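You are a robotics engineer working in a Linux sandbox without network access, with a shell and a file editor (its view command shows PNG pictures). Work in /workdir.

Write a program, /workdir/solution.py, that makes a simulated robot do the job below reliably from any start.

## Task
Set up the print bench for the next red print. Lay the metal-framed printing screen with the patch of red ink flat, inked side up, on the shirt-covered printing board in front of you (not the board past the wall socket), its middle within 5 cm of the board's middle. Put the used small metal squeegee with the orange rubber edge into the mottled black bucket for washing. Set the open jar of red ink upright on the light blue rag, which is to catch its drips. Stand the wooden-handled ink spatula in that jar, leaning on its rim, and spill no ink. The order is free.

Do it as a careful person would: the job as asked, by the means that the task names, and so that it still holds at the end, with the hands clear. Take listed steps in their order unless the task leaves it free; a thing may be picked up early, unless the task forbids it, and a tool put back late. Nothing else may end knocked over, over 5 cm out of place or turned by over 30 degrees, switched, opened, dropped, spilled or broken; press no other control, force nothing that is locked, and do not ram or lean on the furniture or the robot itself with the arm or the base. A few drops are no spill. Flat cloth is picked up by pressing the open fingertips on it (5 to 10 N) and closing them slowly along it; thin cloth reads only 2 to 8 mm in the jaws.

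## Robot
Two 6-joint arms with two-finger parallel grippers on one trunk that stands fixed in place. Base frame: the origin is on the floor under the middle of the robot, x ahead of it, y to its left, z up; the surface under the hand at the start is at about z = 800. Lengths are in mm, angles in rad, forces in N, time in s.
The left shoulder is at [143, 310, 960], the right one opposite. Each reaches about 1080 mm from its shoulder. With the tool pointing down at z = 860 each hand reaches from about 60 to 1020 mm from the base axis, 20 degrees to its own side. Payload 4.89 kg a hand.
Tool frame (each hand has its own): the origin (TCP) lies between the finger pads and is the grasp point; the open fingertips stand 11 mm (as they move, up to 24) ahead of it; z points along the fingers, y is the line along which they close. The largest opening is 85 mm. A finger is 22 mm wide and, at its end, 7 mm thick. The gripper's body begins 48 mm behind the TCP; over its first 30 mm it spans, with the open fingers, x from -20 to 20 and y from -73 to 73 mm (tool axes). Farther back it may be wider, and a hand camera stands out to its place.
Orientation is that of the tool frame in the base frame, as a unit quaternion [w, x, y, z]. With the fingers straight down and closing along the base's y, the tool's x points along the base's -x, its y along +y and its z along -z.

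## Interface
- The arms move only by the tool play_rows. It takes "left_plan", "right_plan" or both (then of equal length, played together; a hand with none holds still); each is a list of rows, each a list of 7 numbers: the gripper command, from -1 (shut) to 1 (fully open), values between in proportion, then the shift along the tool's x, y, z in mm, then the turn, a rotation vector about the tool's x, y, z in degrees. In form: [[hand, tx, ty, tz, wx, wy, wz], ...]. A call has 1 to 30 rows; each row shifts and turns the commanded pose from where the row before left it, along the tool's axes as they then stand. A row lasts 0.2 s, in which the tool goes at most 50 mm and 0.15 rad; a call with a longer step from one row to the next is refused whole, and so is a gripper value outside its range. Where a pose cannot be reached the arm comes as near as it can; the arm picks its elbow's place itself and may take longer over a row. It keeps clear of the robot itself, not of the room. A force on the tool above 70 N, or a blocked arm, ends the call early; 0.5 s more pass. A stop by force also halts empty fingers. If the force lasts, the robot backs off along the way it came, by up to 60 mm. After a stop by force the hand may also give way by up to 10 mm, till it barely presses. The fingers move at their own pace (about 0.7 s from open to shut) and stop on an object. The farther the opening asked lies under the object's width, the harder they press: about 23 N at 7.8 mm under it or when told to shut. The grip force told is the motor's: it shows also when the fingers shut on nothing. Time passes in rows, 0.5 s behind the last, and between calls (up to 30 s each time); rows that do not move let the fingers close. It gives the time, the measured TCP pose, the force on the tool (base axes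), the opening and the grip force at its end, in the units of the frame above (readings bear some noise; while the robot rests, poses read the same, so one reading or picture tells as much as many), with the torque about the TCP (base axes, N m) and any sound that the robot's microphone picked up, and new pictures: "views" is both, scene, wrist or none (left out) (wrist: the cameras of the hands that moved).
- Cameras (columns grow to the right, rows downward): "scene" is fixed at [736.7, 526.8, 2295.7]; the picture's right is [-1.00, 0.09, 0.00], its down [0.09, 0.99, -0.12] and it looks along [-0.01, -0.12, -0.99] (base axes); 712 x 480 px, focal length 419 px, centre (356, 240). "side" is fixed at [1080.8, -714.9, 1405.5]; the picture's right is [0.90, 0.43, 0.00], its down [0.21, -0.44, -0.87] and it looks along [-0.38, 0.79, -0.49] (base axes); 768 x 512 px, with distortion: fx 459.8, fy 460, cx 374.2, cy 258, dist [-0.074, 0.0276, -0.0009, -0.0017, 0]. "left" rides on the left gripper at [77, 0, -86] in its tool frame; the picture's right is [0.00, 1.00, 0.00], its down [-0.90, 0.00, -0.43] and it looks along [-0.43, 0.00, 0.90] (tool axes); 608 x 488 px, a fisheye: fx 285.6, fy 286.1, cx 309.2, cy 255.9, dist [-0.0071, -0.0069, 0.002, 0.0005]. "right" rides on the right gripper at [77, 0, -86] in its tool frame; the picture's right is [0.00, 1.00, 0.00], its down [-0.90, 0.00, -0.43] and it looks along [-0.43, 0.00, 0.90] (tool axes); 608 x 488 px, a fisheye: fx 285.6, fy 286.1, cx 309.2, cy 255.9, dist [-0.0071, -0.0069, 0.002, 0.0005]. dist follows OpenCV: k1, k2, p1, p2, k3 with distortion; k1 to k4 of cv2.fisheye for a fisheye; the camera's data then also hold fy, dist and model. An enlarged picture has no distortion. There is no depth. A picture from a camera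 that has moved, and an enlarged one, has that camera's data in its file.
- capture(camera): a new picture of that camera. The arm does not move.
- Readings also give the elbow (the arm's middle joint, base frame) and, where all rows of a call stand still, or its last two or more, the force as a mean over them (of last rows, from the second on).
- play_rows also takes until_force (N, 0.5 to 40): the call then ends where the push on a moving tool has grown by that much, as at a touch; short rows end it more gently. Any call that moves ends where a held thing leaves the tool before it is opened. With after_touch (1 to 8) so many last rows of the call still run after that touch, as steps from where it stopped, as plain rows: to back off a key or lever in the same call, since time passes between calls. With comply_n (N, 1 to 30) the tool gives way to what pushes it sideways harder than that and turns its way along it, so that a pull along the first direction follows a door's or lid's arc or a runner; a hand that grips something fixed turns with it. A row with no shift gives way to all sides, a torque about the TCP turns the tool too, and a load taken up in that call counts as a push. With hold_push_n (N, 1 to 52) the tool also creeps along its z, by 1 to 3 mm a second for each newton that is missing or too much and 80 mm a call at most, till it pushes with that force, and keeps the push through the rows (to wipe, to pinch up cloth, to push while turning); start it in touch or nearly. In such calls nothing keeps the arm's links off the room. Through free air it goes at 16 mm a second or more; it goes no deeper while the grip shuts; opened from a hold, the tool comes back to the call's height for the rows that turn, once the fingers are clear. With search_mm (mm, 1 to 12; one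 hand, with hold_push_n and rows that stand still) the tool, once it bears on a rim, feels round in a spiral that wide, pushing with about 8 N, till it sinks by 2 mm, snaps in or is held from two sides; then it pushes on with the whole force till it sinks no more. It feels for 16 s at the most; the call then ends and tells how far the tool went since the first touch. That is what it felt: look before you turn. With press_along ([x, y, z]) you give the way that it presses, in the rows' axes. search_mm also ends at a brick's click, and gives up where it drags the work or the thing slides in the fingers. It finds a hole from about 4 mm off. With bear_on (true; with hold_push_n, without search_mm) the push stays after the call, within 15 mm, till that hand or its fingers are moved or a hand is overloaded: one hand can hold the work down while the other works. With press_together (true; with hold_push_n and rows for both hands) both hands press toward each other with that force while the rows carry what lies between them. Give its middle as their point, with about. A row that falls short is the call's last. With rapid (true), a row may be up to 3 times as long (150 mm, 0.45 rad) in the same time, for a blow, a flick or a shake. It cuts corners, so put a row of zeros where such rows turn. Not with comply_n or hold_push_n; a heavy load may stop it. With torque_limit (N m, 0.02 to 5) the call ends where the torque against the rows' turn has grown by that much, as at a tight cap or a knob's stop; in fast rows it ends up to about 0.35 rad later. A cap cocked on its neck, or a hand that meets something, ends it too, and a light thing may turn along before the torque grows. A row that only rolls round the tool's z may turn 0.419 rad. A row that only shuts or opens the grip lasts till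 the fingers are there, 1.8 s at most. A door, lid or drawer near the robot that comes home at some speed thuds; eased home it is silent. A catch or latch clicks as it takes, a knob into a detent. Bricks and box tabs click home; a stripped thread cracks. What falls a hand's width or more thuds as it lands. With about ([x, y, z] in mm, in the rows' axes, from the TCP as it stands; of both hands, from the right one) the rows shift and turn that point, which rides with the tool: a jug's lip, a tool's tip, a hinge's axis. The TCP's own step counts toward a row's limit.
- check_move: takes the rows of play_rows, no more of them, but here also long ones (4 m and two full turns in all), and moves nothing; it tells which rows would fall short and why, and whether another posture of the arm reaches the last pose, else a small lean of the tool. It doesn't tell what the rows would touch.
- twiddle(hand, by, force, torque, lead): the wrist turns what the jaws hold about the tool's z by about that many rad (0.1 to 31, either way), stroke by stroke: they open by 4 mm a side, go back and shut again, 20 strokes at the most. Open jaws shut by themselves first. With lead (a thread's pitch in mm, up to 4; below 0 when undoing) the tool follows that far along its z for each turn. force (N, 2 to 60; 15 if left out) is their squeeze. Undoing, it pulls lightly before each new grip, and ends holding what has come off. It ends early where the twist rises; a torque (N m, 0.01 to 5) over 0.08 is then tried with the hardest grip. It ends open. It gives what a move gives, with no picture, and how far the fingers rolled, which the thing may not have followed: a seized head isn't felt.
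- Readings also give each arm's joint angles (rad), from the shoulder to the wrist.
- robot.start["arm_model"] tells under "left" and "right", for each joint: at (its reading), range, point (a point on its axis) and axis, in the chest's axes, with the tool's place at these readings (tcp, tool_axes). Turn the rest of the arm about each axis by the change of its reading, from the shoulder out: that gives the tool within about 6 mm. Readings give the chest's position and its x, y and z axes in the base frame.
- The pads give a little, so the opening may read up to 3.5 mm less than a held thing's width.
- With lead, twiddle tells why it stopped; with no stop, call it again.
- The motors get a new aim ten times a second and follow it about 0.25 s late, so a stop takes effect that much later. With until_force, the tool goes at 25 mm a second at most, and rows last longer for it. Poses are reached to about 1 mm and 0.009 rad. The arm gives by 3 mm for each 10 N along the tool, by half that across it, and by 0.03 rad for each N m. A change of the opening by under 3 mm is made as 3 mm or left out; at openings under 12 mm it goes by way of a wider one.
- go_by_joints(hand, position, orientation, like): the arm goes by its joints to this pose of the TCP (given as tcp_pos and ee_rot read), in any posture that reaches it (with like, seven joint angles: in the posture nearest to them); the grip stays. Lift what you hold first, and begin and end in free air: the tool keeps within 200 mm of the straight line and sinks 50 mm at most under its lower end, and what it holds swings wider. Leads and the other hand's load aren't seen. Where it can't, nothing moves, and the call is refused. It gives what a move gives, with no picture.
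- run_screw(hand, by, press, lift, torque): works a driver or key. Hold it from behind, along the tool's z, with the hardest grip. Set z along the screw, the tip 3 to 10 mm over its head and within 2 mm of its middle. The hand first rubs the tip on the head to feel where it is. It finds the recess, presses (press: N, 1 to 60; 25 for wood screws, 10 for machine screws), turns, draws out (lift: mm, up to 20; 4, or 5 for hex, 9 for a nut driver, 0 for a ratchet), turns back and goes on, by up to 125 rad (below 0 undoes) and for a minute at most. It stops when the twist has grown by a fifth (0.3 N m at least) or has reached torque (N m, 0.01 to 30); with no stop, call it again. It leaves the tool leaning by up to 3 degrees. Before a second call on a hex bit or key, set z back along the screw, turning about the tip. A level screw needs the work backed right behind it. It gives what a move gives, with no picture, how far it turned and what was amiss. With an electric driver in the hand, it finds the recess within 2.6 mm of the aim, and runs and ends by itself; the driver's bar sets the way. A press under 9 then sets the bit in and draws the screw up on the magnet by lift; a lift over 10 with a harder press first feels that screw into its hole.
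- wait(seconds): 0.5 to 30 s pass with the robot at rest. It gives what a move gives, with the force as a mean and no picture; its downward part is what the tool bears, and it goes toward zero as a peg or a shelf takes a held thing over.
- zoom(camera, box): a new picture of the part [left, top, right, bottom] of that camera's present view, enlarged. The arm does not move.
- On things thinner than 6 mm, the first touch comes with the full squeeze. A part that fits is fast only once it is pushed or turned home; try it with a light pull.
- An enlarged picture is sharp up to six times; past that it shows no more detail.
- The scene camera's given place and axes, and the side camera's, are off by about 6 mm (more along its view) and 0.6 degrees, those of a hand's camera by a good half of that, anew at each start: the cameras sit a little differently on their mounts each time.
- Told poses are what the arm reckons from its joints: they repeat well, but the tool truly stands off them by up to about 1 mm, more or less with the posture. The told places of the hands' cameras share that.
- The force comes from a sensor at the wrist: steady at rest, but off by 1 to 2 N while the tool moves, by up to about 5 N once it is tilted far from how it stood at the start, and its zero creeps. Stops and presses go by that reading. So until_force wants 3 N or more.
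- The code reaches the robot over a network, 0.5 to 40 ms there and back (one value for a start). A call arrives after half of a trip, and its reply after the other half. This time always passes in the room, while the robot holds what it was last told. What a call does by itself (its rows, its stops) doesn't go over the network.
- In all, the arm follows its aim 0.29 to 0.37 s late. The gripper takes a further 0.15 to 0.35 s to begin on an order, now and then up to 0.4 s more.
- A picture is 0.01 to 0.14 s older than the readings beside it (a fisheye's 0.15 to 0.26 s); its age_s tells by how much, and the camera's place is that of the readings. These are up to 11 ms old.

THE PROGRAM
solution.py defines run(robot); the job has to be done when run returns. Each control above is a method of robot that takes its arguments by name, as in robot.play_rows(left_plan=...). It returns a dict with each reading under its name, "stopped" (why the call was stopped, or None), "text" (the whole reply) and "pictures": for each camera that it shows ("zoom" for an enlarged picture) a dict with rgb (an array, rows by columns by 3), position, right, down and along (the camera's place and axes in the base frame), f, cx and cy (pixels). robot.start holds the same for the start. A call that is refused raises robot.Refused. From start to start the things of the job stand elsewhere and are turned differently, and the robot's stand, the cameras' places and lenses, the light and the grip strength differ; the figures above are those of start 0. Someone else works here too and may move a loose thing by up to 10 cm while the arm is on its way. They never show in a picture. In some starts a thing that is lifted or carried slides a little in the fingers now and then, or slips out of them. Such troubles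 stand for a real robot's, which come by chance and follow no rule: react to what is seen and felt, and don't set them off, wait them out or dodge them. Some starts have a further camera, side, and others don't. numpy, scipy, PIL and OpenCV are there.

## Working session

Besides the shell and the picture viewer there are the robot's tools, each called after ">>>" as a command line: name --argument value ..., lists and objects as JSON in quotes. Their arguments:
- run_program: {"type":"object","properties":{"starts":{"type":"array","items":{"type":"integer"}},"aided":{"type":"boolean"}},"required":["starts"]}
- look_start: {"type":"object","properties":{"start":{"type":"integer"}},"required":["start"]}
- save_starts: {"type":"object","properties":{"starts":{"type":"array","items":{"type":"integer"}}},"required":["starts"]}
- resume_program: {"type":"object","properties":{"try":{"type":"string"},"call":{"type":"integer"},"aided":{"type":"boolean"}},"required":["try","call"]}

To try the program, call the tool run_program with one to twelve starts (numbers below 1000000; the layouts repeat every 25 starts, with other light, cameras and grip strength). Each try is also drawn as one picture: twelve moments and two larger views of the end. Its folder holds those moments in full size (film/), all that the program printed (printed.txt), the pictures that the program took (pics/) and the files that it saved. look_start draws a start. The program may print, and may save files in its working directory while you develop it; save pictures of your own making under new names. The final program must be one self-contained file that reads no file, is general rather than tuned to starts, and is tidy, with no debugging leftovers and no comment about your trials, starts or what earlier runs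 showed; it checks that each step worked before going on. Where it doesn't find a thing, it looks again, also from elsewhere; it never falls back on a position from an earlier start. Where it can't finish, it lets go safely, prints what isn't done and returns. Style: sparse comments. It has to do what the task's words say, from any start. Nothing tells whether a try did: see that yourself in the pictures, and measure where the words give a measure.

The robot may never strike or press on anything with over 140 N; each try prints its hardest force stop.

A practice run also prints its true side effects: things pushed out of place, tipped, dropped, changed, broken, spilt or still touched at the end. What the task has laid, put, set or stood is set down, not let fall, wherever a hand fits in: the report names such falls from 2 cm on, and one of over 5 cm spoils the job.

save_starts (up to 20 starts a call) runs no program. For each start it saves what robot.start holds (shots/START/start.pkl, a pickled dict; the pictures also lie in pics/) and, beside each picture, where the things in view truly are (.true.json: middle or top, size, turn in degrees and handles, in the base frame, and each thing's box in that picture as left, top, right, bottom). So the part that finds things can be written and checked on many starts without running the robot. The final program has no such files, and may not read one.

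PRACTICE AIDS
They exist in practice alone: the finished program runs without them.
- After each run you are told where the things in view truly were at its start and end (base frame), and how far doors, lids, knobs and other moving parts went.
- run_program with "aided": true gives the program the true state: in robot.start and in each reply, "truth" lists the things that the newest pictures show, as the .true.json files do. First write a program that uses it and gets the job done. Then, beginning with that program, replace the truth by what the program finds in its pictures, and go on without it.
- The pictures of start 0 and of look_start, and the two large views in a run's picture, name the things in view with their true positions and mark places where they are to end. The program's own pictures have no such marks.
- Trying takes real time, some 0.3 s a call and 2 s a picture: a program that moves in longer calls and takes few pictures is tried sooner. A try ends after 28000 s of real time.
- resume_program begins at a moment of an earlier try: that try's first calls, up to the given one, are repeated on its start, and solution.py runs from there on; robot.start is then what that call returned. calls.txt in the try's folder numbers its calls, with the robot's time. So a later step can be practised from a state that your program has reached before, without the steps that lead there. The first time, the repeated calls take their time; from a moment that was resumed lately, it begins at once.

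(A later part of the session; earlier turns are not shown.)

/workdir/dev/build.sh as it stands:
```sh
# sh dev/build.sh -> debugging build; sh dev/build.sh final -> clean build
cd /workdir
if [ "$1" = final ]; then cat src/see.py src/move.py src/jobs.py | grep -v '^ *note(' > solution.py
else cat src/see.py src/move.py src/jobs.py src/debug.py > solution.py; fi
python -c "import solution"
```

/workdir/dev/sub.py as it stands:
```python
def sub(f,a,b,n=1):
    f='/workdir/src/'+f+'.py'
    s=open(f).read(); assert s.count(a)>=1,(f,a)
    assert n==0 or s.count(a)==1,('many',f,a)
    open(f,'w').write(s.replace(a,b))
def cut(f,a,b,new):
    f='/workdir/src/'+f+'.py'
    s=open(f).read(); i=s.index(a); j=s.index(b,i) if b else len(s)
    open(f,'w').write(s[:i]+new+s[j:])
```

```bash
cd /workdir; sed -n 1,520p solution.py
```

```text
"""Sets up the print bench: squeegee into the bucket, jar onto the rag, screen onto the board, spatula into the jar."""
from collections import namedtuple

import cv2
import numpy as np
from scipy.spatial.transform import Rotation

BENCH = 800.0
UP = np.array([0.0, 0.0, 1.0])


def heading(degrees):
    return np.array([np.cos(np.radians(degrees)), np.sin(np.radians(degrees)), 0.0])


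def unit(vector):
    return vector / np.linalg.norm(vector)


def turn(axis, degrees):
    return Rotation.from_rotvec(np.radians(degrees) * np.asarray(axis, float)).as_matrix()


def wrap(degrees, period=360.0):
    return (degrees + period / 2) % period - period / 2


class Spot(namedtuple("Spot", "x y yaw score form", defaults=(0.0, 0.0, None))):
    """Where a thing is on the bench, and which template fits it there. A score of 1 or more counts as found."""

    def at(self, along=0.0, across=0.0, z=0.0):
        return np.array([self.x, self.y, z]) + along * heading(self.yaw) + across * heading(self.yaw + 90)

    def gap(self, other):
        return float(np.hypot(self.x - other.x, self.y - other.y))


# ---------------------------------------------------------------- seeing

COLOURS = ("wood", "grey", "dark", "blue", "red", "orange", "warm", "mesh", "blade", "pale", "mottled")


def ramp(value, zero, one):
    return np.clip((value - zero) / (one - zero), 0, 1)


def colour_maps(rgb):
    """How much each pixel has each colour, with the bench's wood as the white balance."""
    logs = np.log(cv2.GaussianBlur(rgb.astype(np.float32), (0, 0), 0.8) + 6)
    u, v, light = logs[..., 0] - logs[..., 1], logs[..., 1] - logs[..., 2], logs.mean(2)
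    woody = (u > 0.1) & (u < 0.45) & (v > 0.17) & (v < 0.6) & (light > 3.6)
    if woody.sum() < 500:
        woody[:] = True
    u, v, light = (channel - np.median(channel[woody]) for channel in (u, v, light))
    plain = ramp(abs(u + 0.2), 0.2, 0.08) * ramp(abs(v + 0.3), 0.22, 0.1)
    dark = ramp(light, -0.4, -0.8) * ramp(u, 0.3, 0.0) * ramp(v, -0.05, -0.2)
    blue = ramp(u, -0.2, -0.36) * ramp(v, -0.1, -0.25) * ramp(light, -0.6, -0.3)
    red = ramp(u, 0.2, 0.7)
    grey = plain * ramp(light, -0.9, -0.5)
    warm = ramp(v, -0.2, -0.05)
    paler = ramp(light - cv2.GaussianBlur(light, (0, 0), 8), -0.05, 0.15) * ramp(abs(u + 0.05), 0.35, 0.2)
    speckle = abs(light - cv2.medianBlur(light, 5)) + abs(light - cv2.GaussianBlur(light, (0, 0), 3))
    return {
        "wood": ramp(abs(u), 0.2, 0.07) * ramp(abs(v), 0.22, 0.07),
        "grey": grey,
        "dark": dark,
        "blue": blue,
        "red": red,
        "orange": np.maximum(ramp(v, 0.08, 0.32), red),
        "warm": np.maximum(warm, red),
        "mesh": np.maximum(blue, red),
        "blade": np.maximum(ramp(v, -0.1, -0.24) * ramp(light, -0.9, -0.5) * (1 - blue), red),
        "pale": np.maximum(paler * (1 - blue), warm * ramp(cv2.GaussianBlur(warm, (0, 0), 12), 0.8, 0.6)),
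        "mottled": plain * ramp(cv2.GaussianBlur(light, (0, 0), 2), 0.35, 0.1)
        * ramp(cv2.medianBlur(speckle, 5), 0.01, 0.04),
    }


class View:
    """A picture as evidence for (+1) and against (-1) each colour; 0 where nothing can be seen."""

    def __init__(self, picture):
        self.camera = picture
        self.origin = np.array(picture["position"], np.float32)
        self.axes = np.array([picture[key] for key in ("right", "down", "along")], np.float32).T
        self.height, self.width = picture["rgb"].shape[:2]
        maps = colour_maps(picture["rgb"])
        visible = np.ones((self.height, self.width), np.uint8)
        if picture.get("model") == "fisheye":
            rows, columns = np.indices(visible.shape)
            fingers = (maps["dark"] > 0.5) & (rows > picture["cy"] + 0.12 * picture["f"])
            visible[cv2.dilate(fingers.astype(np.uint8), np.ones((9, 9), np.uint8)) > 0] = 0
            visible[np.hypot(rows - picture["cy"], columns - picture["cx"]) > 1.02 * picture["f"]] = 0
        self.evidence = np.vstack([(2 * maps[name] - 1) * visible for name in COLOURS]).astype(np.float32)

    def project(self, points):
        camera = self.camera
        x, y, z = np.moveaxis((points.astype(np.float32) - self.origin) @ self.axes, -1, 0)
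        radius = np.hypot(x, y) + 1e-6
        k = camera.get("dist") if camera.get("dist") is not None else [0.0] * 4
        if camera.get("model") == "fisheye":
            angle = np.arctan2(radius, z)
            bent = angle * (1 + angle ** 2 * (k[0] + angle ** 2 * (k[1] + angle ** 2 * (k[2] + angle ** 2 * k[3]))))
        else:
            slope = np.minimum(radius / np.maximum(z, 1e-3), 3)
            bent = slope * (1 + slope ** 2 * (k[0] + slope ** 2 * k[1]))
        return (camera["cx"] + camera["f"] * bent * x / radius,
                camera["cy"] + camera.get("fy", camera["f"]) * bent * y / radius)

    def sample(self, points, colours):
        """Evidence at points (rows by columns by 3) for colours given by their index."""
        column, row = self.project(points)
        inside = (row >= 0) & (row <= self.height - 1) & (column >= 0) & (column <= self.width - 1)
        row = np.clip(row, 0, self.height - 1) + self.height * colours
        column = np.clip(column, 0, self.width - 1)
        return inside * cv2.remap(self.evidence, column.astype(np.float32), row.astype(np.float32), cv2.INTER_LINEAR)


def box(x0, x1, y0, y1):
    return [(x0, y0), (x1, y0), (x1, y1), (x0, y1)]


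def circle(radius):
    return [radius * heading(angle)[:2] for angle in range(0, 360, 15)]


def mirrored(half):
    return half + [(x, -y) for x, y in reversed(half)]


def dots(xs, ys, *zs):
    return [(x, y, z) for x in xs for y in ys for z in zs]


def band(outline, z, insets, spacing, closed=True):
    """Points along a counter-clockwise outline, set in (or, below zero, out) by each of insets."""
    corners = np.array(outline, float)
    points = []
    for a, b in zip(corners if closed else corners[:-1], np.roll(corners, -1, 0)):
        length = np.linalg.norm(b - a)
        inward = np.array([a[1] - b[1], b[0] - a[0]]) / length
        count = max(1, round(length / spacing))
        points += [(*(a + (b - a) * (i + 0.5) / count + inset * inward), z) for i in range(count) for inset in insets]
    return points


class Template:
    """Points of a thing with the colour that each should (weight above zero) or should not have."""

    def __init__(self, parts, radius, step, yaws, enough):
        self.points = np.array([point for points, _, _ in parts for point in points])
        self.colours = np.array([COLOURS.index(colour) for points, colour, _ in parts for _ in points])
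        self.weights = np.array([weight / len(points) for points, _, weight in parts for _ in points])
        self.weights /= abs(self.weights).sum() * enough
        self.radius, self.step, self.yaws = radius, step, list(yaws)

    def scores(self, view, centres, yaw):
        shifts = np.column_stack([centres, np.zeros(len(centres))])
        return view.sample(shifts[:, None] + self.points @ turn(UP, yaw).T, self.colours) @ self.weights

    def fit(self, view, centres, yaw):
        scores = self.scores(view, centres, yaw)
        return Spot(*centres[scores.argmax()], wrap(yaw), float(scores.max()), self)

    def polish(self, view, spot):
        nearby = np.mgrid[-2:3, -2:3].reshape(2, -1).T
        for step in self.step * np.array([0.5, 0.5, 0.25, 0.25, 0.1, 0.1, 0.04]):
            swings = np.degrees(step / self.radius) * np.array([0, -1, 1, -2, 2] if len(self.yaws) > 1 else [0])
            spot = ranked([spot] + [self.fit(view, spot[:2] + step * nearby, spot.yaw + swing) for swing in swings])[0]
        return spot

    def best(self, view, area, allowed=None):
        x0, x1, y0, y1 = area
        centres = np.mgrid[x0:x1 + 1:self.step, y0:y1 + 1:self.step].reshape(2, -1).T
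        if allowed:
            centres = centres[allowed(*centres.T)]
        if not len(centres):
            return Spot(x0, y0)
        rough = ranked([self.fit(view, centres, yaw) for yaw in self.yaws])
        return ranked([self.polish(view, spot) for spot in rough[:4]])[0]


def ranked(spots):
    return sorted(spots, key=lambda spot: -spot.score)


def around(spot, reach):
    return spot.x - reach, spot.x + reach, spot.y - reach, spot.y + reach


SHIRT_OUTLINE = mirrored([(-277, -10), (-287, -55), (-325, -88), (-292, -240), (-222, -388), (-70, -388),
                          (-100, -242), (318, -242)])
BLADE_OUTLINE = mirrored([(5, -9), (35, -18), (95, -19), (103, -11)])
MESH_OUTLINE = box(-248, 247, -181, 165)

SHIRT = Template([(band(SHIRT_OUTLINE, 808, (4, 12, 30), 70), "dark", 1),
                  (band(SHIRT_OUTLINE, 808, (-4, -12, -30), 70), "dark", -1)],
                 radius=350, step=25, yaws=(-6, 0, 6), enough=0.45)
INKED_MESH = Template([(band(MESH_OUTLINE, 815, (3, 9, 30), 60), "mesh", 2),
                       (band(MESH_OUTLINE, 815, (-3, -9, -30), 60), "mesh", -2),
                       (band(box(-226, 88, 84, 180), 815, (15,), 40), "red", 1),
                       (band(box(-316, 304, -225, 225), 842, (4, 26), 60), "grey", 1)],
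                      radius=280, step=25, yaws=range(-30, 31, 6), enough=0.4)
CORNER = Template([(band([(300, 0), (0, 0), (0, -300)], BENCH, (2, 6, 14), 25, closed=False), "wood", 1),
                   (band([(300, 0), (0, 0), (0, -300)], BENCH, (-2, -6, -14), 25, closed=False), "wood", -1)],
                  radius=300, step=10, yaws=(0,), enough=0.3)
LYING_SQUEEGEE = Template([(band(box(-54, 54, -54, 29), 818, (2, 7, 22), 22), "grey", 2),
                           (band(box(-54, 54, 29, 55), 811, (3, 9), 22), "orange", 2),
                           (band(box(-54, 54, -54, 55), 814, (-2, -7), 22), "grey", -1),
                           (band(box(-54, 54, -54, 55), 811, (-3, -8), 22), "orange", -1)],
                          radius=60, step=10, yaws=range(0, 360, 15), enough=0.55)
STANDING_SQUEEGEE = Template([(band(box(-2, 30, -8, 8), 910, (2, 6), 8), "grey", 2),
                              (dots(range(2, 30, 8), (-15, -11, 11, 15), 910), "grey", -2),
                              (band(box(-52, -12, -10, 10), 910, (3,), 8), "warm", -1),
                              (band(box(30, 55, -4, 4), 910, (2,), 6), "orange", 1)],
                             radius=45, step=6, yaws=range(0, 360, 12), enough=0.7)
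BUCKET_MOUTH = Template([(band(circle(121), 961, (30, 55, 85), 30), "mottled", 2),
                         (band(circle(121), 961, (2, 7), 30), "wood", -1),
                         (band(circle(121), 961, (-2, -7), 30), "wood", 1),
                         (band(circle(121), 961, (-16,), 30), "mottled", -1)],
                        radius=121, step=12, yaws=(0,), enough=0.3)
BUCKET_CLOSE_UP = Template([(band(circle(116), 961, (4, 9), 30), "mottled", 1),
                            (band(circle(116), 961, (-4, -9), 30), "mottled", -1)],
                           radius=116, step=8, yaws=(0,), enough=0.3)
JAR_MOUTH = Template([(band(circle(55), 885, (2, 6, 14), 15), "red", 1),
                      (band(circle(55), 885, (-2, -6, -14), 15), "red", -1)],
                     radius=55, step=10, yaws=(0,), enough=0.45)
BLUE_CLOTH = Template([(band(box(-95, 95, -95, 95), 803, (4, 12, 24), 32), "blue", 1),
                       (band(box(-95, 95, -95, 95), 803, (-4, -12, -24), 32), "blue", -1)],
                      radius=110, step=14, yaws=range(-45, 45, 15), enough=0.35)
FLAT_SPATULA = Template([(band(BLADE_OUTLINE, 805, (2, 7), 14), "blade", 2),
                         (band(BLADE_OUTLINE, 805, (-2, -7), 14), "blade", -2),
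                         (band(box(-103, 3, -11, 11), 815, (3, 8), 14), "pale", 1),
                         (band(box(-103, 3, -11, 11), 812, (-4,), 14), "pale", -1)],
                        radius=70, step=8, yaws=range(0, 360, 10), enough=0.55)
SPATULA_ON_EDGE = Template([(dots(range(10, 100, 8), (0,), 814, 826), "blade", 2),
                            (dots(range(10, 100, 8), (-9, 9), 820), "blade", -2),
                            (band(box(-103, 3, -7, 7), 822, (4,), 12), "pale", 1),
                            (band(box(-103, 3, -7, 7), 815, (-5,), 12), "pale", -1)],
                           radius=70, step=5, yaws=range(0, 360, 8), enough=0.71)
HANDLE_ON_RIM = Template([(band(box(-52, -30, -11, 11), 892, (4, 8), 8), "red", -2),
                          (band(box(-52, -30, -11, 11), 892, (4, 8), 8), "warm", 1),
                          (dots((-42, -36, -30), (-23, -18, 18, 23), 888), "red", 2)],
                         radius=30, step=3, yaws=range(0, 360, 6), enough=0.65)


# ---------------------------------------------------------------- moving

MOUNT = {"left": np.array([60.0, 420.0, 960.0]), "right": np.array([60.0, -420.0, 960.0])}
SIDE = {"left": 1, "right": -1}
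FLIP = np.diag([-1.0, 1.0, -1.0])
FINGERTIP = 24.0
CRUISE = 1030.0
LONGEST_REACH = 802.0
SHORTEST_REACH = 200.0


class Trouble(Exception):
    pass


def pose(point, yaw=0.0, pitch=0.0, roll=0.0):
    """A tool pose. With all angles zero the fingers point down and close along the base's y."""
    return np.array([*point, yaw, pitch, roll], float)


def axes(tool):
    return Rotation.from_euler("ZYX", [tool[3], tool[4], -tool[5]], degrees=True).as_matrix() @ FLIP


def pose_of(point, matrix, near_yaw):
    yaw, pitch, roll = Rotation.from_matrix(matrix @ FLIP).as_euler("ZYX", degrees=True)
    return pose(point, near_yaw + wrap(yaw - near_yaw), pitch, -roll)


def swung(tool, pivot, rotation, to, near_yaw):
    """The tool after what it holds is turned about a pivot and that pivot is taken to a new place."""
    return pose_of(to + rotation @ (tool[:3] - pivot), rotation @ axes(tool), near_yaw)


def shifted(tool, shift):
    return tool + pose(shift)


def backed(tool, distance):
    return shifted(tool, -distance * axes(tool)[:, 2])


def between(a, b, count):
    return [a + (b - a) * (i + 1) / count for i in range(count)]


def row_count(a, b, step):
    return int(max(1, np.ceil(np.linalg.norm((b - a)[:3]) / step), np.ceil(np.linalg.norm((b - a)[3:]) / 7.2)))


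def azimuth_of(hand, point):
    """Where the arm's plane points when its wrist is above a point."""
    x, y, _ = point - MOUNT[hand]
    return np.degrees(np.arctan2(y, x) + SIDE[hand] * np.arcsin(min(1, 133.5 / np.hypot(x, y))))


def wrist_yaw(hand, point, yaw):
    """The nearest yaw that the wrist can take above a point."""
    azimuth = azimuth_of(hand, point)
    return azimuth + np.clip(wrap(yaw - azimuth), -165, 165)


def links(hand, tool):
    """The arm as capsules (end, end, radius), and the distance from its shoulder to its wrist."""
    mount, frame, tcp = MOUNT[hand], axes(tool), tool[:3]
    wrist = tcp - 242 * frame[:, 2]
    azimuth = azimuth_of(hand, wrist)
    ahead, inward = heading(azimuth), heading(azimuth - 90 * SIDE[hand])
    spur = unit(np.cross(frame[:, 2], heading(azimuth + 90)))
    end = wrist - 100 * spur - 133.5 * inward
    reach = np.linalg.norm(end - mount)
    lift = np.arctan2((end - mount)[2], (end - mount) @ ahead)
    lift += np.arccos(np.clip((425 ** 2 + reach ** 2 - 392 ** 2) / (2 * 425 * reach), -1, 1))
    elbow = mount + 425 * (np.cos(lift) * ahead + np.sin(lift) * UP)
    return [(mount + 138 * inward, elbow + 138 * inward, 52), (elbow + 27 * inward, elbow + 147 * inward, 57),
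            (elbow + 7 * inward, end + 7 * inward, 40), (end - 13 * inward, end + 127 * inward, 42),
            (wrist - 110 * spur, wrist + 10 * spur, 42), (wrist - 20 * frame[:, 2], tcp - 95 * frame[:, 2], 42),
            (tcp + frame @ (0, -50, -68), tcp + frame @ (0, 50, -68), 23),
            (tcp + frame @ (77, -12, -95), tcp + frame @ (77, 12, -95), 24)], reach


def reach_of(hand, tool):
    return links(hand, tool)[1]


def within_reach(hand, tool, shortest=SHORTEST_REACH):
    outward = unit((tool[:3] - MOUNT[hand]) * (1, 1, 0))
    for _ in range(100):
        reach = reach_of(hand, tool)
        if shortest < reach < LONGEST_REACH - 10:
            break
        tool = shifted(tool, (10 if reach <= shortest else -10) * outward)
    return tool


class Arms:
    def __init__(self, robot):
        self.robot = robot
        self.state = robot.start
        self.yaw = {hand: 0.0 for hand in MOUNT}
        self.opening = {hand: 85.0 for hand in MOUNT}
        self.parking = {"left": pose((480, 470, 1220)), "right": pose((430, -430, 1220))}

    def pose(self, hand):
        w, x, y, z = self.state[hand + "_ee_rot"]
        return pose_of(self.state[hand + "_tcp_pos"], Rotation.from_quat([x, y, z, w]).as_matrix(), self.yaw[hand])

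    def width(self, hand):
        return self.state[hand + "_width"]

    def weigh(self):
        """The downward force on each tool, at rest."""
        self.state = self.robot.wait(seconds=0.5)
        return {hand: -self.state[hand + "_wrist_force"][2] for hand in MOUNT}

    def holds(self, hand, least, most):
        return least <= self.width(hand) <= most and self.state[hand + "_grasp_force"] > 5

    def rows(self, hand, poses):
        rows = []
        for a, b in zip(poses, poses[1:]):
            swing = Rotation.from_matrix(axes(a).T @ axes(b)).as_rotvec(degrees=True)
            row = (self.opening[hand] / 42.5 - 1, *(axes(a).T @ (b - a)[:3]), *swing)
            rows.append([float(value) for value in row])
        return rows

    def play(self, paths, step=45, rest=0, **options):
        """Takes each hand through its waypoints, all in step. False if the move was stopped."""
        poses = {hand: [self.pose(hand)] for hand in paths}
        for goals in zip(*paths.values()):
            count = max(row_count(poses[hand][-1], goal, step) for hand, goal in zip(paths, goals))
            for hand, goal in zip(paths, goals):
                poses[hand] += between(poses[hand][-1], goal, count)
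        for hand in paths:
            poses[hand] += poses[hand][-1:] * rest
        total = min(len(track) for track in poses.values()) - 1
        calls = -(-total // 30)
        for call in range(calls):
            first, last = total * call // calls, total * (call + 1) // calls
            plans = {hand + "_plan": self.rows(hand, poses[hand][first:last + 1]) for hand in paths}
            self.state = self.robot.play_rows(**plans, **options)
            for hand in paths:
                self.yaw[hand] = poses[hand][last][3]
            if self.state["stopped"]:
                return False
        return True

    def move(self, hand, *waypoints, **options):
        return self.play({hand: waypoints}, **options)

    def go(self, hand, *waypoints, **options):
        """A move through free air, which has to arrive."""
        for path in (waypoints, waypoints[-1:]):
            free = self.move(hand, *path, **options)
            if np.linalg.norm((self.pose(hand) - waypoints[-1])[:3]) < 4.5:
                return
            if not free:
                break
        raise Trouble(f"the {hand} hand did not get where it was sent")

    def travel(self, hand, goal, **options):
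        """Goes up, across above everything on the bench, and down."""
        here = self.pose(hand)
        path = [within_reach(hand, shifted(tool, UP * max(0, CRUISE - tool[2]))) for tool in (here, goal)]
        if np.linalg.norm((goal - here)[:2]) < 45:
            path = []
        self.go(hand, *path, goal, **options)

    def parked(self, *hands):
        return all(np.linalg.norm(self.pose(hand) - self.parking[hand]) < 6 for hand in hands or MOUNT)

    def park(self, *hands):
        for hand in hands or MOUNT:
            if not self.parked(hand):
                self.opening[hand] = 85.0
                self.travel(hand, self.parking[hand])

    def grip(self, opening, *hands):
        for hand in hands:
            self.opening[hand] = opening
        self.play({hand: [] for hand in hands}, rest=4)

    def lower(self, depth, *hands, force=4):
        """Feels downward. True if something was met."""
        return not self.play({hand: [shifted(self.pose(hand), -depth * UP)] for hand in hands},
                             step=2, until_force=force)

    def look(self, hand, viewpoint):
        self.travel(hand, viewpoint, rest=2)
        return self.picture(hand)

    def picture(self, camera):
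        return View(self.robot.capture(camera=camera)["pictures"][camera])


# ---------------------------------------------------------------- the job

BUCKET_RADIUS, BUCKET_RIM, BUCKET_FLOOR = 116.0, 961.0, 807.0
SHOULDER_SWEEP = 224.0
JAR_RADIUS, JAR_RIM, JAR_FLOOR, JAR_TAPER, JAR_LIFT = 54.0, 885.0, 804.0, 5.5, 45.0
PLATE_TOP, SQUEEGEE_CARRY, HANDLE_TOP = 818.0, 968.0, 816.0
BAR_ACROSS, BAR_HEIGHT, BAR_PITCH, BAR_OVERLAP = 210.0, 842.5, -30.0, 28.0
SCREEN_MASS_CENTRE, SCREEN_LIFT = -6.0, 40.0


class Thing:
    """A thing of the job: the hand that looks at it, that hand's pose relative to it, and the forms it shows."""

    def __init__(self, name, hand, viewpoint, *forms):
        self.name, self.hand, self.viewpoint, self.forms = name, hand, viewpoint, forms


BOARD = Thing("the printing board", "left", pose((-250, 40, 1120), pitch=-15), SHIRT)
SCREEN = Thing("the screen", "left", pose((-150, -50, 1130), pitch=-10), INKED_MESH)
BUCKET = Thing("the bucket", "left", pose((70, 0, 1190)), BUCKET_MOUTH)
SQUEEGEE = Thing("the squeegee", "left", pose((0, -35, 1040), yaw=90), LYING_SQUEEGEE, STANDING_SQUEEGEE)
JAR = Thing("the jar", "right", pose((40, 0, 1050)), JAR_MOUTH)
RAG = Thing("the rag", "right", pose((40, 0, 1050)), BLUE_CLOTH)
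SPATULA = Thing("the spatula", "right", pose((70, 0, 1030)), FLAT_SPATULA, SPATULA_ON_EDGE)


def shoulder_shift(bucket):
    """The shift that takes the bucket out of the left shoulder's sweep, short of putting it out of place."""
    outward = (bucket.at() - MOUNT["left"]) * (1, 1, 0)
    short = SHOULDER_SWEEP + BUCKET_RADIUS + 12 - np.linalg.norm(outward)
    return (min(short + 3, 37) if short > 0 else 0) * unit(outward)


def jar_grasp(spot):
    return pose(spot.at(z=JAR_RIM - 5) - (0, JAR_RADIUS - 0.5, 0), roll=-JAR_TAPER)


def bar_grasp(screen, along, side, lift=0.0):
    return pose(screen.at(along, side * BAR_ACROSS, BAR_HEIGHT + lift), screen.yaw, BAR_PITCH)


class Bench:
    def __init__(self, robot):
        self.arms = Arms(robot)
        self.known = {}
        self.scene = self.view = self.board = self.corner = self.bucket_home = self.unladen = None

    # ---- finding things

    def survey(self):
        self.overview()
        self.board = Spot(*self.locate(BOARD)[:2])
        self.corner = Spot(self.board.x - 625, self.board.y + 908)
        self.arms.parking["left"] = pose((450, self.board.y + 560, 1220))
        screen = self.best(SCREEN, self.scene, self.areas(SCREEN)[0])
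        if screen.score >= 1:
            self.known[SCREEN] = screen

    def overview(self):
        self.arms.park()
        self.scene = self.arms.picture("scene")

    def on_bare_bench(self, x, y):
        bare = (x > self.corner.x + 5) & (y < self.corner.y - 25)
        if SCREEN in self.known:
            bare &= (abs(x - self.known[SCREEN].x) > 325) | (abs(y - self.known[SCREEN].y) > 235)
        return bare

    def beside_bucket(self, x, y):
        bucket = self.known[BUCKET]
        return self.on_bare_bench(x, y) & (np.hypot(x - bucket.x, y - bucket.y) > BUCKET_RADIUS + 10)

    def best(self, thing, view, area):
        allowed = {BOARD: None, SCREEN: None, SQUEEGEE: self.beside_bucket}.get(thing, self.on_bare_bench)
        return ranked([form.best(view, area, allowed) for form in thing.forms])[0]

    def areas(self, thing):
        """Where to look for a thing: first where it belongs, then on the whole bench within reach."""
        if thing is BOARD:
```

```bash
cd /workdir; sed -n 520,988p solution.py
```

```text
        if thing is BOARD:
            return [(700, 1200, -450, 500)]
        x, y = self.board[:2]
        if thing is SCREEN:
            return [(x - 150, x + 100, y - 150, self.corner.y - 150)]
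        low, high = (y + 50, self.corner.y) if thing.hand == "left" else (y - 550, y + 300)
        return [(self.corner.x, x - 320, low, high), (self.corner.x, x - 100, low - 200, high)]

    def viewpoint(self, hand, offset, spot):
        tool = shifted(offset, spot.at())
        if self.corner and tool[1] > self.corner.y - 100:
            # Turned round, the camera is on the wall's side and has the bench as its background.
            tool[1], tool[3] = self.corner.y - 120, -90
        return within_reach(hand, tool, SHORTEST_REACH + 100)

    def guesses(self, thing):
        """Likely places: where it last was, then from the pictures at hand, then from new ones."""
        if thing in self.known:
            yield self.known.pop(thing)
            self.overview()
        for area in self.areas(thing):
            spots = ranked([self.best(thing, view, area) for view in (self.scene, self.view) if view])
            yield from (spot for spot in spots if spot.score > 0.7)
            for y in np.linspace(area[3] - 50, area[2] + 150, 4):
                tool = self.viewpoint(thing.hand, pose((0, 0, 1150)), Spot((area[0] + area[1]) / 2, y))
                spot = self.best(thing, self.arms.look(thing.hand, tool), area)
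                if spot.score > 0.8:
                    yield spot

    def see(self, thing, guess):
        """Looks from above a guessed place, and follows the thing till it is seen from close by."""
        for _ in range(3):
            self.view = self.arms.look(thing.hand, self.viewpoint(thing.hand, thing.viewpoint, guess))
            spot = self.best(thing, self.view, around(guess, 170))
            if spot.gap(guess) < 50 and spot.score >= 1:
                self.known[thing] = spot
                return spot
            if spot.gap(guess) < 20 or spot.score < 0.7:
                break
            guess = spot
        return None

    def locate(self, thing):
        for guess in self.guesses(thing):
            spot = self.see(thing, guess)
            if spot:
                return spot
        raise Trouble(thing.name + " was not found")

    def hover(self, thing, spot, above):
        """Waits at the pose above(spot), where a last look has to show the thing unmoved."""
        for _ in range(4):
            seen = self.best(thing, self.arms.look(thing.hand, above(spot)), around(spot, 130))
            if seen.score > 0.7 and seen.gap(spot) < 13 and abs(wrap(seen.yaw - spot.yaw)) < 10:
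                return spot
            if seen.score >= 1:
                self.known[thing] = seen
            spot = seen if seen.score >= 1 and seen.gap(spot) < 25 else self.locate(thing)
        raise Trouble(thing.name + " is not seen steadily")

    def clearance(self, hand, path):
        """The least room that the arm has from the bucket and the side wall along a path."""
        room = np.inf
        bucket = self.known.get(BUCKET)
        for tool in [path[0]] + [tool for a, b in zip(path, path[1:]) for tool in between(a, b, 5)]:
            for a, b, radius in links(hand, tool)[0]:
                points = np.linspace(a, b, 16)
                room = min(room, self.corner.y - points[:, 1].max() - radius)
                if bucket:
                    beside = np.hypot(*(points[:, :2] - bucket[:2]).T) - BUCKET_RADIUS
                    gaps = np.hypot(np.maximum(beside, 0), np.maximum(points[:, 2] - BUCKET_RIM, 0))
                    room = min(room, gaps.min() - radius)
        return room

    def roomiest(self, hand, paths):
        """The first of the paths that leaves the arm enough room, or else the one that leaves most."""
        path = max(paths, key=lambda path: min(self.clearance(hand, path), 18))
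        if self.clearance(hand, path) < 0:
            raise Trouble(f"there is no room for the {hand} hand")
        return path

    def drag(self, hand, path, push):
        """Presses the shut fingertips on a thing where the path begins and takes it along."""
        arms = self.arms
        arms.opening[hand] = 0.0
        arms.travel(hand, shifted(path[0], 30 * UP))
        arms.go(hand, shifted(path[0], 15 * UP), step=15)
        if arms.lower(24, hand):
            sunk = (arms.pose(hand) - path[0])[2]
            if sunk > -7:
                arms.move(hand, rest=3, hold_push_n=push)
                arms.move(hand, *[shifted(tool, sunk * UP) for tool in path[1:]], step=10, rest=1, hold_push_n=push)
        arms.move(hand, shifted(arms.pose(hand), 45 * UP), step=20)

    # ---- squeegee

    def ease_bucket(self):
        """A bucket that the left shoulder would brush is eased to a spot close to where it first stood."""
        arms, bucket = self.arms, self.known[BUCKET]
        shift = self.bucket_home.at() + shoulder_shift(self.bucket_home) - bucket.at()
        if not shoulder_shift(bucket).any() or np.linalg.norm(shift) < 14:
            return False
        arms.opening["left"] = 0.0
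        above = pose(bucket.at(z=BUCKET_RIM + 45))
        seen = BUCKET_CLOSE_UP.best(arms.look("left", above), around(bucket, 130))
        if seen.score > 0.7 and seen.gap(bucket) < 20:
            start = pose(bucket.at(30, z=BUCKET_FLOOR + FINGERTIP))
            if arms.move("left", shifted(above, (30, 0, 0)), shifted(start, 30 * UP), step=8, until_force=3):
                self.drag("left", [start, shifted(start, shift)], 11)
                self.known[BUCKET] = Spot(*(bucket.at() + shift)[:2])
            arms.move("left", pose((*arms.pose("left")[:2], above[2])), step=30)
        return True

    def find_squeegee(self):
        self.arms.opening["left"] = 85.0
        squeegee = self.locate(SQUEEGEE)
        corner = CORNER.best(self.view, around(self.corner, 30))
        if corner.score > 1.5:
            self.corner = corner
        return squeegee

    def slide_squeegee(self, squeegee, stops, swing):
        """Drags the squeegee's middle through the stops while turning it by swing degrees."""
        route = np.array([squeegee.at(), *stops])
        lengths = np.cumsum([0, *np.linalg.norm(np.diff(route, axis=0), axis=1)])
        shares = lengths / lengths[-1]
        tips = [point + 4 * heading(squeegee.yaw + 90 + swing * share) + PLATE_TOP * UP
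                for point, share in zip(route, shares)]
        yaws = (90, 125, 55, 160, 20)
        upright = [[backed(pose(tip, yaw + 1.15 * swing * (share - 0.5)), FINGERTIP)
                    for tip, share in zip(tips, shares)] for yaw in yaws]
        leaning = [[backed(pose_of(tip, turn(heading(way), 15) @ axes(pose(tip, yaw)), yaw), FINGERTIP + 2)
                    for tip in (tips[0], tips[0] + route[1] - route[0])]
                   for way in range(0, 360, 45) for yaw in yaws]
        path = self.roomiest("left", upright + leaning if lengths[1] > 20 else upright)
        self.drag("left", path, 11)
        self.known[SQUEEGEE] = Spot(*(squeegee.at() + (path[-1] - path[0])[:3])[:2])

    def bring_to_edge(self):
        """The squeegee is too wide for the jaws, so one end is brought over the bench's edge."""
        for _ in range(9):
            squeegee = self.find_squeegee()
            lane = self.corner.y - 92
            swing = wrap(-squeegee.yaw, 180)
            placed = abs(swing) < 12 and abs(squeegee.y - lane) < 15 and 16 < squeegee.x - self.corner.x < 27
            if placed or squeegee.form is STANDING_SQUEEGEE:
                return squeegee
            edge, inland = np.array([self.corner.x + 21, lane, 0]), np.array([self.corner.x + 100, lane - 15, 0])
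            goal = edge if abs(swing) < 20 else inland
            if goal is inland and squeegee.y > lane:
                self.slide_squeegee(squeegee, [inland + (80, 0, 0)], 0)
            elif np.linalg.norm(goal - squeegee.at()) < 1.6 * abs(swing):
                # It follows the fingers' turn only while it slides.
                self.slide_squeegee(squeegee, [goal + (20 + 0.7 * abs(swing), 0, 0), goal], swing)
            else:
                self.slide_squeegee(squeegee, [goal], swing)
        raise Trouble("the squeegee could not be brought to the edge")

    def pick_from_edge(self, squeegee):
        """Ends with the squeegee on end and low, but with the fingertips higher than it would stand."""
        arms = self.arms
        upper_tip = squeegee.at(across=4, z=PLATE_TOP) - 22 * heading(wrap(squeegee.yaw, 180))
        grasp = backed(pose(upper_tip, 90, roll=60), 22)
        grasp = shifted(grasp, 16 * axes(grasp)[:, 1])
        edge, lane = self.corner.x, grasp[1]
        outside = pose((edge + 10, lane, 930), 90, roll=30)
        arms.opening["left"] = 60.0
        arms.go("left", outside, backed(grasp, 45), step=30)
        if arms.move("left", grasp, step=9, until_force=7):
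            arms.grip(0, "left")
            if arms.holds("left", 12, 45):
                return (arms.move("left", shifted(grasp, 65 * UP), step=12)
                        and arms.move("left", pose((edge + 70, lane, 932), 90, roll=37),
                                      pose((edge + 145, lane - 40, SQUEEGEE_CARRY), 90), step=36))
        arms.grip(60, "left")
        arms.move("left", backed(arms.pose("left"), 45), outside, step=20)
        return False

    def pick_from_above(self, squeegee):
        arms = self.arms
        yaw = 90 + wrap(squeegee.yaw - 90, 180)
        grasp, = self.roomiest("left", [[pose(squeegee.at(along, z=893), yaw, pitch)]
                                        for pitch in (0, -8, 8) for along in (12, 0, 22)])
        arms.opening["left"] = 44.0
        arms.travel("left", backed(grasp, 50))
        if arms.move("left", grasp, step=8, until_force=3):
            arms.grip(0, "left")
        return arms.move("left", shifted(grasp, (SQUEEGEE_CARRY - grasp[2]) * UP), step=20)

    def stand_in_bucket(self):
        arms = self.arms
        bucket, here = self.known[BUCKET], arms.pose("left")
        way = (bucket.at() - here[:3]) * (1, 1, 0)
        beside = shifted(here, way * max(0, 1 - 205 / np.linalg.norm(way)))
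        path = [beside, shifted(beside, 122 * UP)]
        for _ in range(4):
            if not (arms.move("left", *path, pose(bucket.at(z=1105), 90), step=36, rest=2)
                    and arms.holds("left", 12, 28)):
                return
            seen = BUCKET_CLOSE_UP.best(arms.picture("left"), around(bucket, 130))
            if seen.score < 0.7:
                break
            path, moved, bucket = [], seen.gap(bucket), seen
            self.known[BUCKET] = bucket
            if moved < 25 and arms.move("left", pose(bucket.at(z=945), 90), step=32):
                arms.lower(70, "left", force=3)
                arms.grip(arms.width("left") + 10, "left")
                arms.move("left", shifted(arms.pose("left"), 60 * UP), step=12)
                return
        arms.move("left", pose(bucket.at(z=1105), 90), shifted(here, 122 * UP), here, step=30)
        raise Trouble("the squeegee could not be lowered into the bucket")

    def squeegee_done(self):
        self.arms.park("right")
        self.arms.opening["left"] = 85.0
        bucket = self.locate(BUCKET)
        self.bucket_home = self.bucket_home or bucket
        x, y = np.mgrid[-88:89:2, -88:89:2]
        mouth = np.stack([bucket.x + x, bucket.y + y, np.full(x.shape, BUCKET_RIM)], -1)[np.hypot(x, y) < 88]
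        rubber = self.view.sample(mouth[None], COLOURS.index("warm")) > 0
        return rubber.sum() >= 15

    def squeegee_step(self):
        arms = self.arms
        if self.ease_bucket():
            return
        squeegee = self.bring_to_edge()
        pick = self.pick_from_above if squeegee.form is STANDING_SQUEEGEE else self.pick_from_edge
        if pick(squeegee) and arms.holds("left", 12, 28):
            self.stand_in_bucket()
        x, y = arms.pose("left")[:2]
        self.known[SQUEEGEE] = Spot(max(x, self.corner.x + 40), y)

    # ---- jar

    def jar_done(self):
        self.arms.park("left")
        self.arms.opening["right"] = 85.0
        rag = self.locate(RAG)
        jar = self.best(JAR, self.view, around(rag, 40))
        if jar.score >= 1:
            self.known[JAR] = jar
        return jar.score >= 1 and jar.gap(rag) < 35

    def jar_step(self):
        """The jar is pinched by its wall, and lifted by more than it could slide in the fingers."""
        arms = self.arms
        rag, jar = self.known[RAG], self.locate(JAR)
        arms.opening["right"] = 32.0
        grasp = jar_grasp(self.hover(JAR, jar, lambda jar: backed(jar_grasp(jar), 60)))
        arms.go("right", backed(grasp, 40), step=15)
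        if arms.move("right", grasp, step=8, until_force=5):
            arms.grip(0, "right")
            if arms.holds("right", 1.2, 12):
                if arms.move("right", shifted(grasp, JAR_LIFT * UP), step=9):
                    arms.move("right", shifted(jar_grasp(rag), JAR_LIFT * UP), step=20)
                self.known[JAR] = Spot(*(arms.pose("right")[:2] + (0, JAR_RADIUS)))
                if arms.holds("right", 1.2, 12):
                    arms.lower(JAR_LIFT + 8, "right")
            arms.grip(24, "right")
        arms.move("right", backed(arms.pose("right"), 60), step=15)

    # ---- screen

    def screen_goal(self):
        return Spot(self.board.x - 14, self.board.y)

    def take_bars(self, screen, grasps):
        arms = self.arms
        before = self.best(SCREEN, arms.picture("scene"), around(screen, 50))
        for hand, grasp in grasps.items():
            arms.opening[hand] = 62.0
            arms.travel(hand, shifted(grasp, 38 * UP))
        after = self.best(SCREEN, arms.picture("scene"), around(screen, 125))
        self.unladen = arms.weigh()
        if after.score >= 1 and after.gap(before) > 15:
            return False
        if arms.play({hand: [grasp] for hand, grasp in grasps.items()}, step=8, until_force=7):
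            arms.grip(0, *grasps)
        return all(arms.holds(hand, 25, 35) for hand in grasps)

    def leave_bars(self, *hands):
        """A bar may have slid down in the fingers, so each hand sinks only till its load is gone."""
        arms = self.arms
        for _ in range(5):
            heights = {hand: arms.pose(hand)[2] - BAR_HEIGHT for hand in hands if arms.holds(hand, 25, 40)}
            if 6 <= max(heights.values(), default=0) < BAR_OVERLAP:
                weights = arms.weigh()
                heights = {hand: heights[hand] for hand in heights if weights[hand] > self.unladen[hand] + 1.5}
            if max(heights.values(), default=0) < 6:
                break
            arms.play({hand: [shifted(arms.pose(hand), (2 - height) * UP)] for hand, height in heights.items()},
                      step=4, until_force=12)
        arms.grip(58, *hands)
        arms.play({hand: [shifted(arms.pose(hand), 45 * UP)] for hand in hands}, step=20)

    def slide_screen(self, screen):
        """One hand raises the near side and draws the screen along its battens, into the other's reach."""
        arms = self.arms
        # Drawn toward the robot too, so that the frame's pins pass the board's hinge block.
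        goal = Spot(self.board.x - 27, self.board.y + 225)
        along = SCREEN_MASS_CENTRE - 15

        def raised(spot):
            tool = bar_grasp(spot, along, -1, SCREEN_LIFT)
            tilt = turn(heading(spot.yaw), -np.degrees(SCREEN_LIFT / (2 * BAR_ACROSS + 15)))
            return pose_of(tool[:3], tilt @ axes(tool), spot.yaw)

        if self.take_bars(screen, {"left": bar_grasp(screen, along, -1)}):
            if arms.move("left", raised(screen), step=7) and arms.move("left", raised(goal), step=25):
                arms.move("left", bar_grasp(goal, along, -1, 3), step=5, until_force=12)
            bar = arms.pose("left")
            self.known[SCREEN] = Spot(bar[0] - along, bar[1] + BAR_ACROSS)
        self.leave_bars("left")

    def carry_screen(self, screen):
        """Both hands carry the screen on a line through its centre of mass, higher than it could slide in them."""
        arms, goal = self.arms, self.screen_goal()

        def grasps(spot, skew, lift=0.0):
            return {"left": bar_grasp(spot, SCREEN_MASS_CENTRE + skew, 1, lift),
                    "right": bar_grasp(spot, SCREEN_MASS_CENTRE - skew, -1, lift)}

        def stretch(skew):
            return max(reach_of(hand, tool) for spot in (screen, goal) for hand, tool in grasps(spot, skew).items())

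        skew = min(range(0, 150, 5), key=lambda skew: max(stretch(skew), LONGEST_REACH - 20))
        if self.take_bars(screen, grasps(screen, skew)):
            if arms.play({hand: [tool] for hand, tool in grasps(screen, skew, SCREEN_LIFT).items()}, step=8):
                arms.play({hand: [tool] for hand, tool in grasps(goal, skew, SCREEN_LIFT).items()}, step=22, rest=1)
            self.known[SCREEN] = Spot(*(arms.pose("left") + arms.pose("right"))[:2] / 2)
        self.leave_bars("left", "right")

    def screen_done(self):
        self.arms.park("right")
        self.arms.opening["left"] = 85.0
        screen = self.locate(SCREEN)
        return screen.gap(self.screen_goal()) < 20 and abs(screen.yaw) < 8

    def screen_step(self):
        screen = self.known[SCREEN]
        if screen.y > self.board.y + 245:
            self.slide_screen(screen)
        else:
            self.carry_screen(screen)

    # ---- spatula

    def spatula_done(self):
        self.arms.park("left")
        self.arms.opening["right"] = 85.0
        jar = self.locate(JAR)
        handle = HANDLE_ON_RIM.best(self.view, around(jar, 0))
        return handle.score >= 1

    def draw_clear(self, spatula):
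        """A spatula close beside the jar, or with its blade on the jar or the frame, is drawn away by its handle."""
        jar, handle, tip = self.known[JAR].at(), spatula.at(-65), spatula.at(103)
        if np.linalg.norm(handle - jar) < 135 or np.linalg.norm(tip - jar) < JAR_RADIUS + 5:
            way = unit(handle - jar)
        elif not self.on_bare_bench(*tip[:2]):
            way = -heading(spatula.yaw)
        else:
            return False
        yaw = wrist_yaw("right", handle, np.degrees(np.arctan2(-way[1], -way[0])))
        start = backed(pose(handle + HANDLE_TOP * UP, yaw), FINGERTIP)
        self.drag("right", [start, shifted(start, 50 * way)], 6)
        self.known[SPATULA] = Spot(*(spatula.at() + 50 * way)[:2])
        return True

    def dip_path(self, spatula, grasp, yaw):
        """The blade goes toward the far corner of the jar's floor: from nearer by, the handle tips it out."""
        tip = spatula.at(103, z=BENCH + 3)
        rotation = turn(UP, yaw) @ turn((0, 1, 0), 43) @ turn(UP, -grasp[3])
        return [swung(grasp, tip, rotation, self.known[JAR].at(z=z) + beyond * heading(yaw), yaw)
                for beyond, z in ((15, JAR_RIM + 30), (38, JAR_FLOOR + 22))]

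    def spatula_plan(self, spatula):
        """A grasp and a way into the jar, best from the near side, so that only the blade passes over the ink."""
        yaw = wrist_yaw("right", spatula.at(-55), spatula.yaw)
        for dip_yaw in (90, 45, 0, -45, -90):
            for pitch in (0, 10, -10, 20, -17, -24):
                tips = spatula.at(-55, z=BENCH + 2.5 + 11 * abs(np.sin(np.radians(pitch))))
                grasp = backed(pose(tips, yaw, pitch), FINGERTIP)
                path = self.dip_path(spatula, grasp, dip_yaw)
                if (all(SHORTEST_REACH < reach_of("right", tool) < LONGEST_REACH - 10 for tool in (grasp, *path))
                        and min(self.clearance("right", path), self.clearance("right", [grasp])) > 10):
                    return grasp, dip_yaw
        raise Trouble("the spatula cannot be taken to the jar from where it lies")

    def pick_spatula(self, grasp):
        arms = self.arms
        arms.go("right", backed(grasp, 25), step=20)
        if arms.move("right", grasp, step=6, until_force=5):
            arms.grip(0, "right")
            if arms.holds("right", 11, 27):
                return True
            arms.grip(48, "right")
        arms.move("right", backed(arms.pose("right"), 60), step=20)
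        return False

    def dip_spatula(self, spatula, grasp, dip_yaw):
        arms, jar = self.arms, self.known[JAR]
        beside = within_reach("right", pose(jar.at(-45, -155, 950), -20, grasp[4]))
        path = [shifted(grasp, 20 * UP), beside]
        if spatula.y > beside[1] or abs(grasp[3]) > 45:
            path.insert(1, shifted(grasp, (beside[2] - grasp[2]) * UP))
        if not arms.move("right", *path, step=30, rest=2):
            return
        seen = self.best(JAR, arms.picture("right"), around(jar, 130))
        if seen.score < 0.7 or seen.gap(jar) > 25:
            arms.move("right", *reversed(path[:-1]), step=30)
            raise Trouble("the jar is no longer there")
        if arms.holds("right", 11, 27) and arms.move("right", *self.dip_path(spatula, grasp, dip_yaw), step=22):
            arms.lower(34, "right", force=5)
            arms.grip(42, "right")
            arms.move("right", backed(arms.pose("right"), 50), step=12)

    def spatula_step(self):
        if not self.jar_done():
            self.jar_step()
            return
        spatula = self.locate(SPATULA)
        if self.draw_clear(spatula):
            return
        self.arms.opening["right"] = 48.0
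        spatula = self.hover(SPATULA, spatula, lambda spatula: backed(self.spatula_plan(spatula)[0], 85))
        grasp, dip_yaw = self.spatula_plan(spatula)
        if self.pick_spatula(grasp):
            self.dip_spatula(spatula, grasp, dip_yaw)
            self.known[SPATULA] = Spot(*self.arms.pose("right")[:2])

    # ---- the whole

    def let_go(self):
        """Sets down what a hand still holds and draws the hands back."""
        arms = self.arms
        for hand in MOUNT:
            if arms.holds(hand, 1.2, 45):
                arms.lower(arms.pose(hand)[2] - BENCH - 20, hand)
                arms.grip(arms.width(hand) + 20, hand)
        for hand in MOUNT:
            if arms.pose(hand)[2] < 925:
                arms.move(hand, backed(arms.pose(hand), 40), step=20)

    def work(self, done, step, tries):
        for remaining in range(tries, -1, -1):
            try:
                if done():
                    return True
                if remaining:
                    step()
            except (Trouble, self.arms.robot.Refused) as trouble:
                print("Trouble:", trouble)
            self.let_go()
        return False


def run(robot):
    bench = Bench(robot)
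    jobs = [("the squeegee is not in the bucket", bench.squeegee_done, bench.squeegee_step, 10),
            ("the jar is not on the rag", bench.jar_done, bench.jar_step, 8),
            ("the screen is not on the board", bench.screen_done, bench.screen_step, 10),
            ("the spatula is not in the jar", bench.spatula_done, bench.spatula_step, 10)]
    surveyed = bench.work(lambda: bench.board, bench.survey, 2)
    undone = [text for text, *job in jobs if not (surveyed and bench.work(*job))]
    if not bench.work(bench.arms.parked, bench.arms.park, 2):
        undone.append("the hands are not clear")
    print("Not done: " + "; ".join(undone) if undone else "The bench is set up.")
```

```bash
cd /workdir; md5sum solution.py; ls -d */ | head -30; ls tries 2>/dev/null | tail -5; grep -r "^.*loads" --include=notes.txt . 2>/dev/null | tail -70 | cut -c1-170
```

```text
06467e64423eab2e3d8ba6f30078ed57  solution.py
dev/
pics/
runs/
shots/
src/
start0/
./runs/051_start136/notes.txt:loads -4.2 8.0
./runs/051_start141/notes.txt:loads -3.2 8.2
./runs/043_start115/notes.txt:loads -13.2
./runs/043_start115/notes.txt:loads 4.1 5.6
./runs/050_start128/notes.txt:loads -2.7 7.6
./runs/051_start142/notes.txt:loads -2.5 7.2
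./runs/051_start152/notes.txt:loads -3.6 6.6
./runs/051_start152/notes.txt:loads -3.0 -4.1 7.0 6.8
./runs/050_start129/notes.txt:loads -4.4 7.4
./runs/050_start130/notes.txt:loads -3.0 9.0
./runs/043_start123/notes.txt:loads -8.7
./runs/043_start123/notes.txt:loads 4.1 -0.3
./runs/050_start139/notes.txt:loads -3.7 7.0
./runs/050_start139/notes.txt:loads 6.1 4.5 4.5 9.9
./runs/050_start139/notes.txt:loads 4.0 3.4 2.6 10.2
./runs/050_start139/notes.txt:loads 3.0 3.1 2.3 10.5
./runs/050_start139/notes.txt:loads 2.4 1.2 2.6 10.6
./runs/051_start135/notes.txt:loads 0.4 16.8
./runs/051_start135/notes.txt:loads 5.8 1.6 19.6 23.4
./runs/051_start135/notes.txt:loads 6.3 1.7 14.7 23.1
./runs/051_start135/notes.txt:loads 5.9 2.1 12.4 23.0
./runs/051_start135/notes.txt:loads 5.0 1.8 11.2 22.1
./runs/043_start114/notes.txt:loads -8.7
./runs/043_start114/notes.txt:loads 4.6 5.2
./runs/050_start127/notes.txt:loads -2.3 6.8
./runs/050_start132/notes.txt:loads -3.1 7.7
./runs/050_start126/notes.txt:loads -3.8 7.9
./runs/050_start131/notes.txt:loads 0.3 15.6
./runs/050_start133/notes.txt:loads -4.2 8.0
./runs/043_start63/notes.txt:loads -10.5
./runs/043_start63/notes.txt:loads 1.7 2.8
./runs/051_start138/notes.txt:loads -2.7 7.1
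./runs/051_start151/notes.txt:loads -3.7 7.5
./runs/051_start137/notes.txt:loads -5.9 9.0
./runs/050_start140/notes.txt:loads -2.5 8.0
./runs/051_start149/notes.txt:loads -2.6 7.1
./runs/051_start134/notes.txt:loads 0.3 11.0
./runs/051_start143/notes.txt:loads -4.0 6.5
./runs/044_start114/notes.txt:loads 3.7 1.5
./runs/050_start124/notes.txt:loads 1.0 12.2
./runs/043_start58/notes.txt:loads -11.3
./runs/043_start58/notes.txt:loads 3.5
./runs/043_start58/notes.txt:loads 1.2 5.0
./runs/043_start61/notes.txt:loads -0.4
./runs/043_start61/notes.txt:loads 2.0
./runs/043_start61/notes.txt:loads -3.1 4.3
./runs/050_start125/notes.txt:loads -1.4 7.1
./runs/045_start115/notes.txt:loads 2.8 5.9
./runs/051_start144/notes.txt:loads -1.8 7.0
```

```bash
cd /workdir/dev && python - <<'E'
from sub import *
sub('jobs','self.unladen[hand] + 1.5}','self.unladen[hand] + 2.5}')
E
cd /workdir && sh dev/build.sh final && diff solution.py /tmp/solution_v4_final.py; cp solution.py /tmp/solution_v5_final.py; cp -r src /tmp/src_v5; md5sum solution.py; python -c "import ast;ast.parse(open('solution.py').read())"; grep -n "note(\|open(\|truth" solution.py
```

```text
808c808
<                 heights = {hand: heights[hand] for hand in heights if weights[hand] > self.unladen[hand] + 2.5}
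---
>                 heights = {hand: heights[hand] for hand in heights if weights[hand] > self.unladen[hand] + 1.5}
ec804c7942b99227a4b792d950668260  solution.py
```

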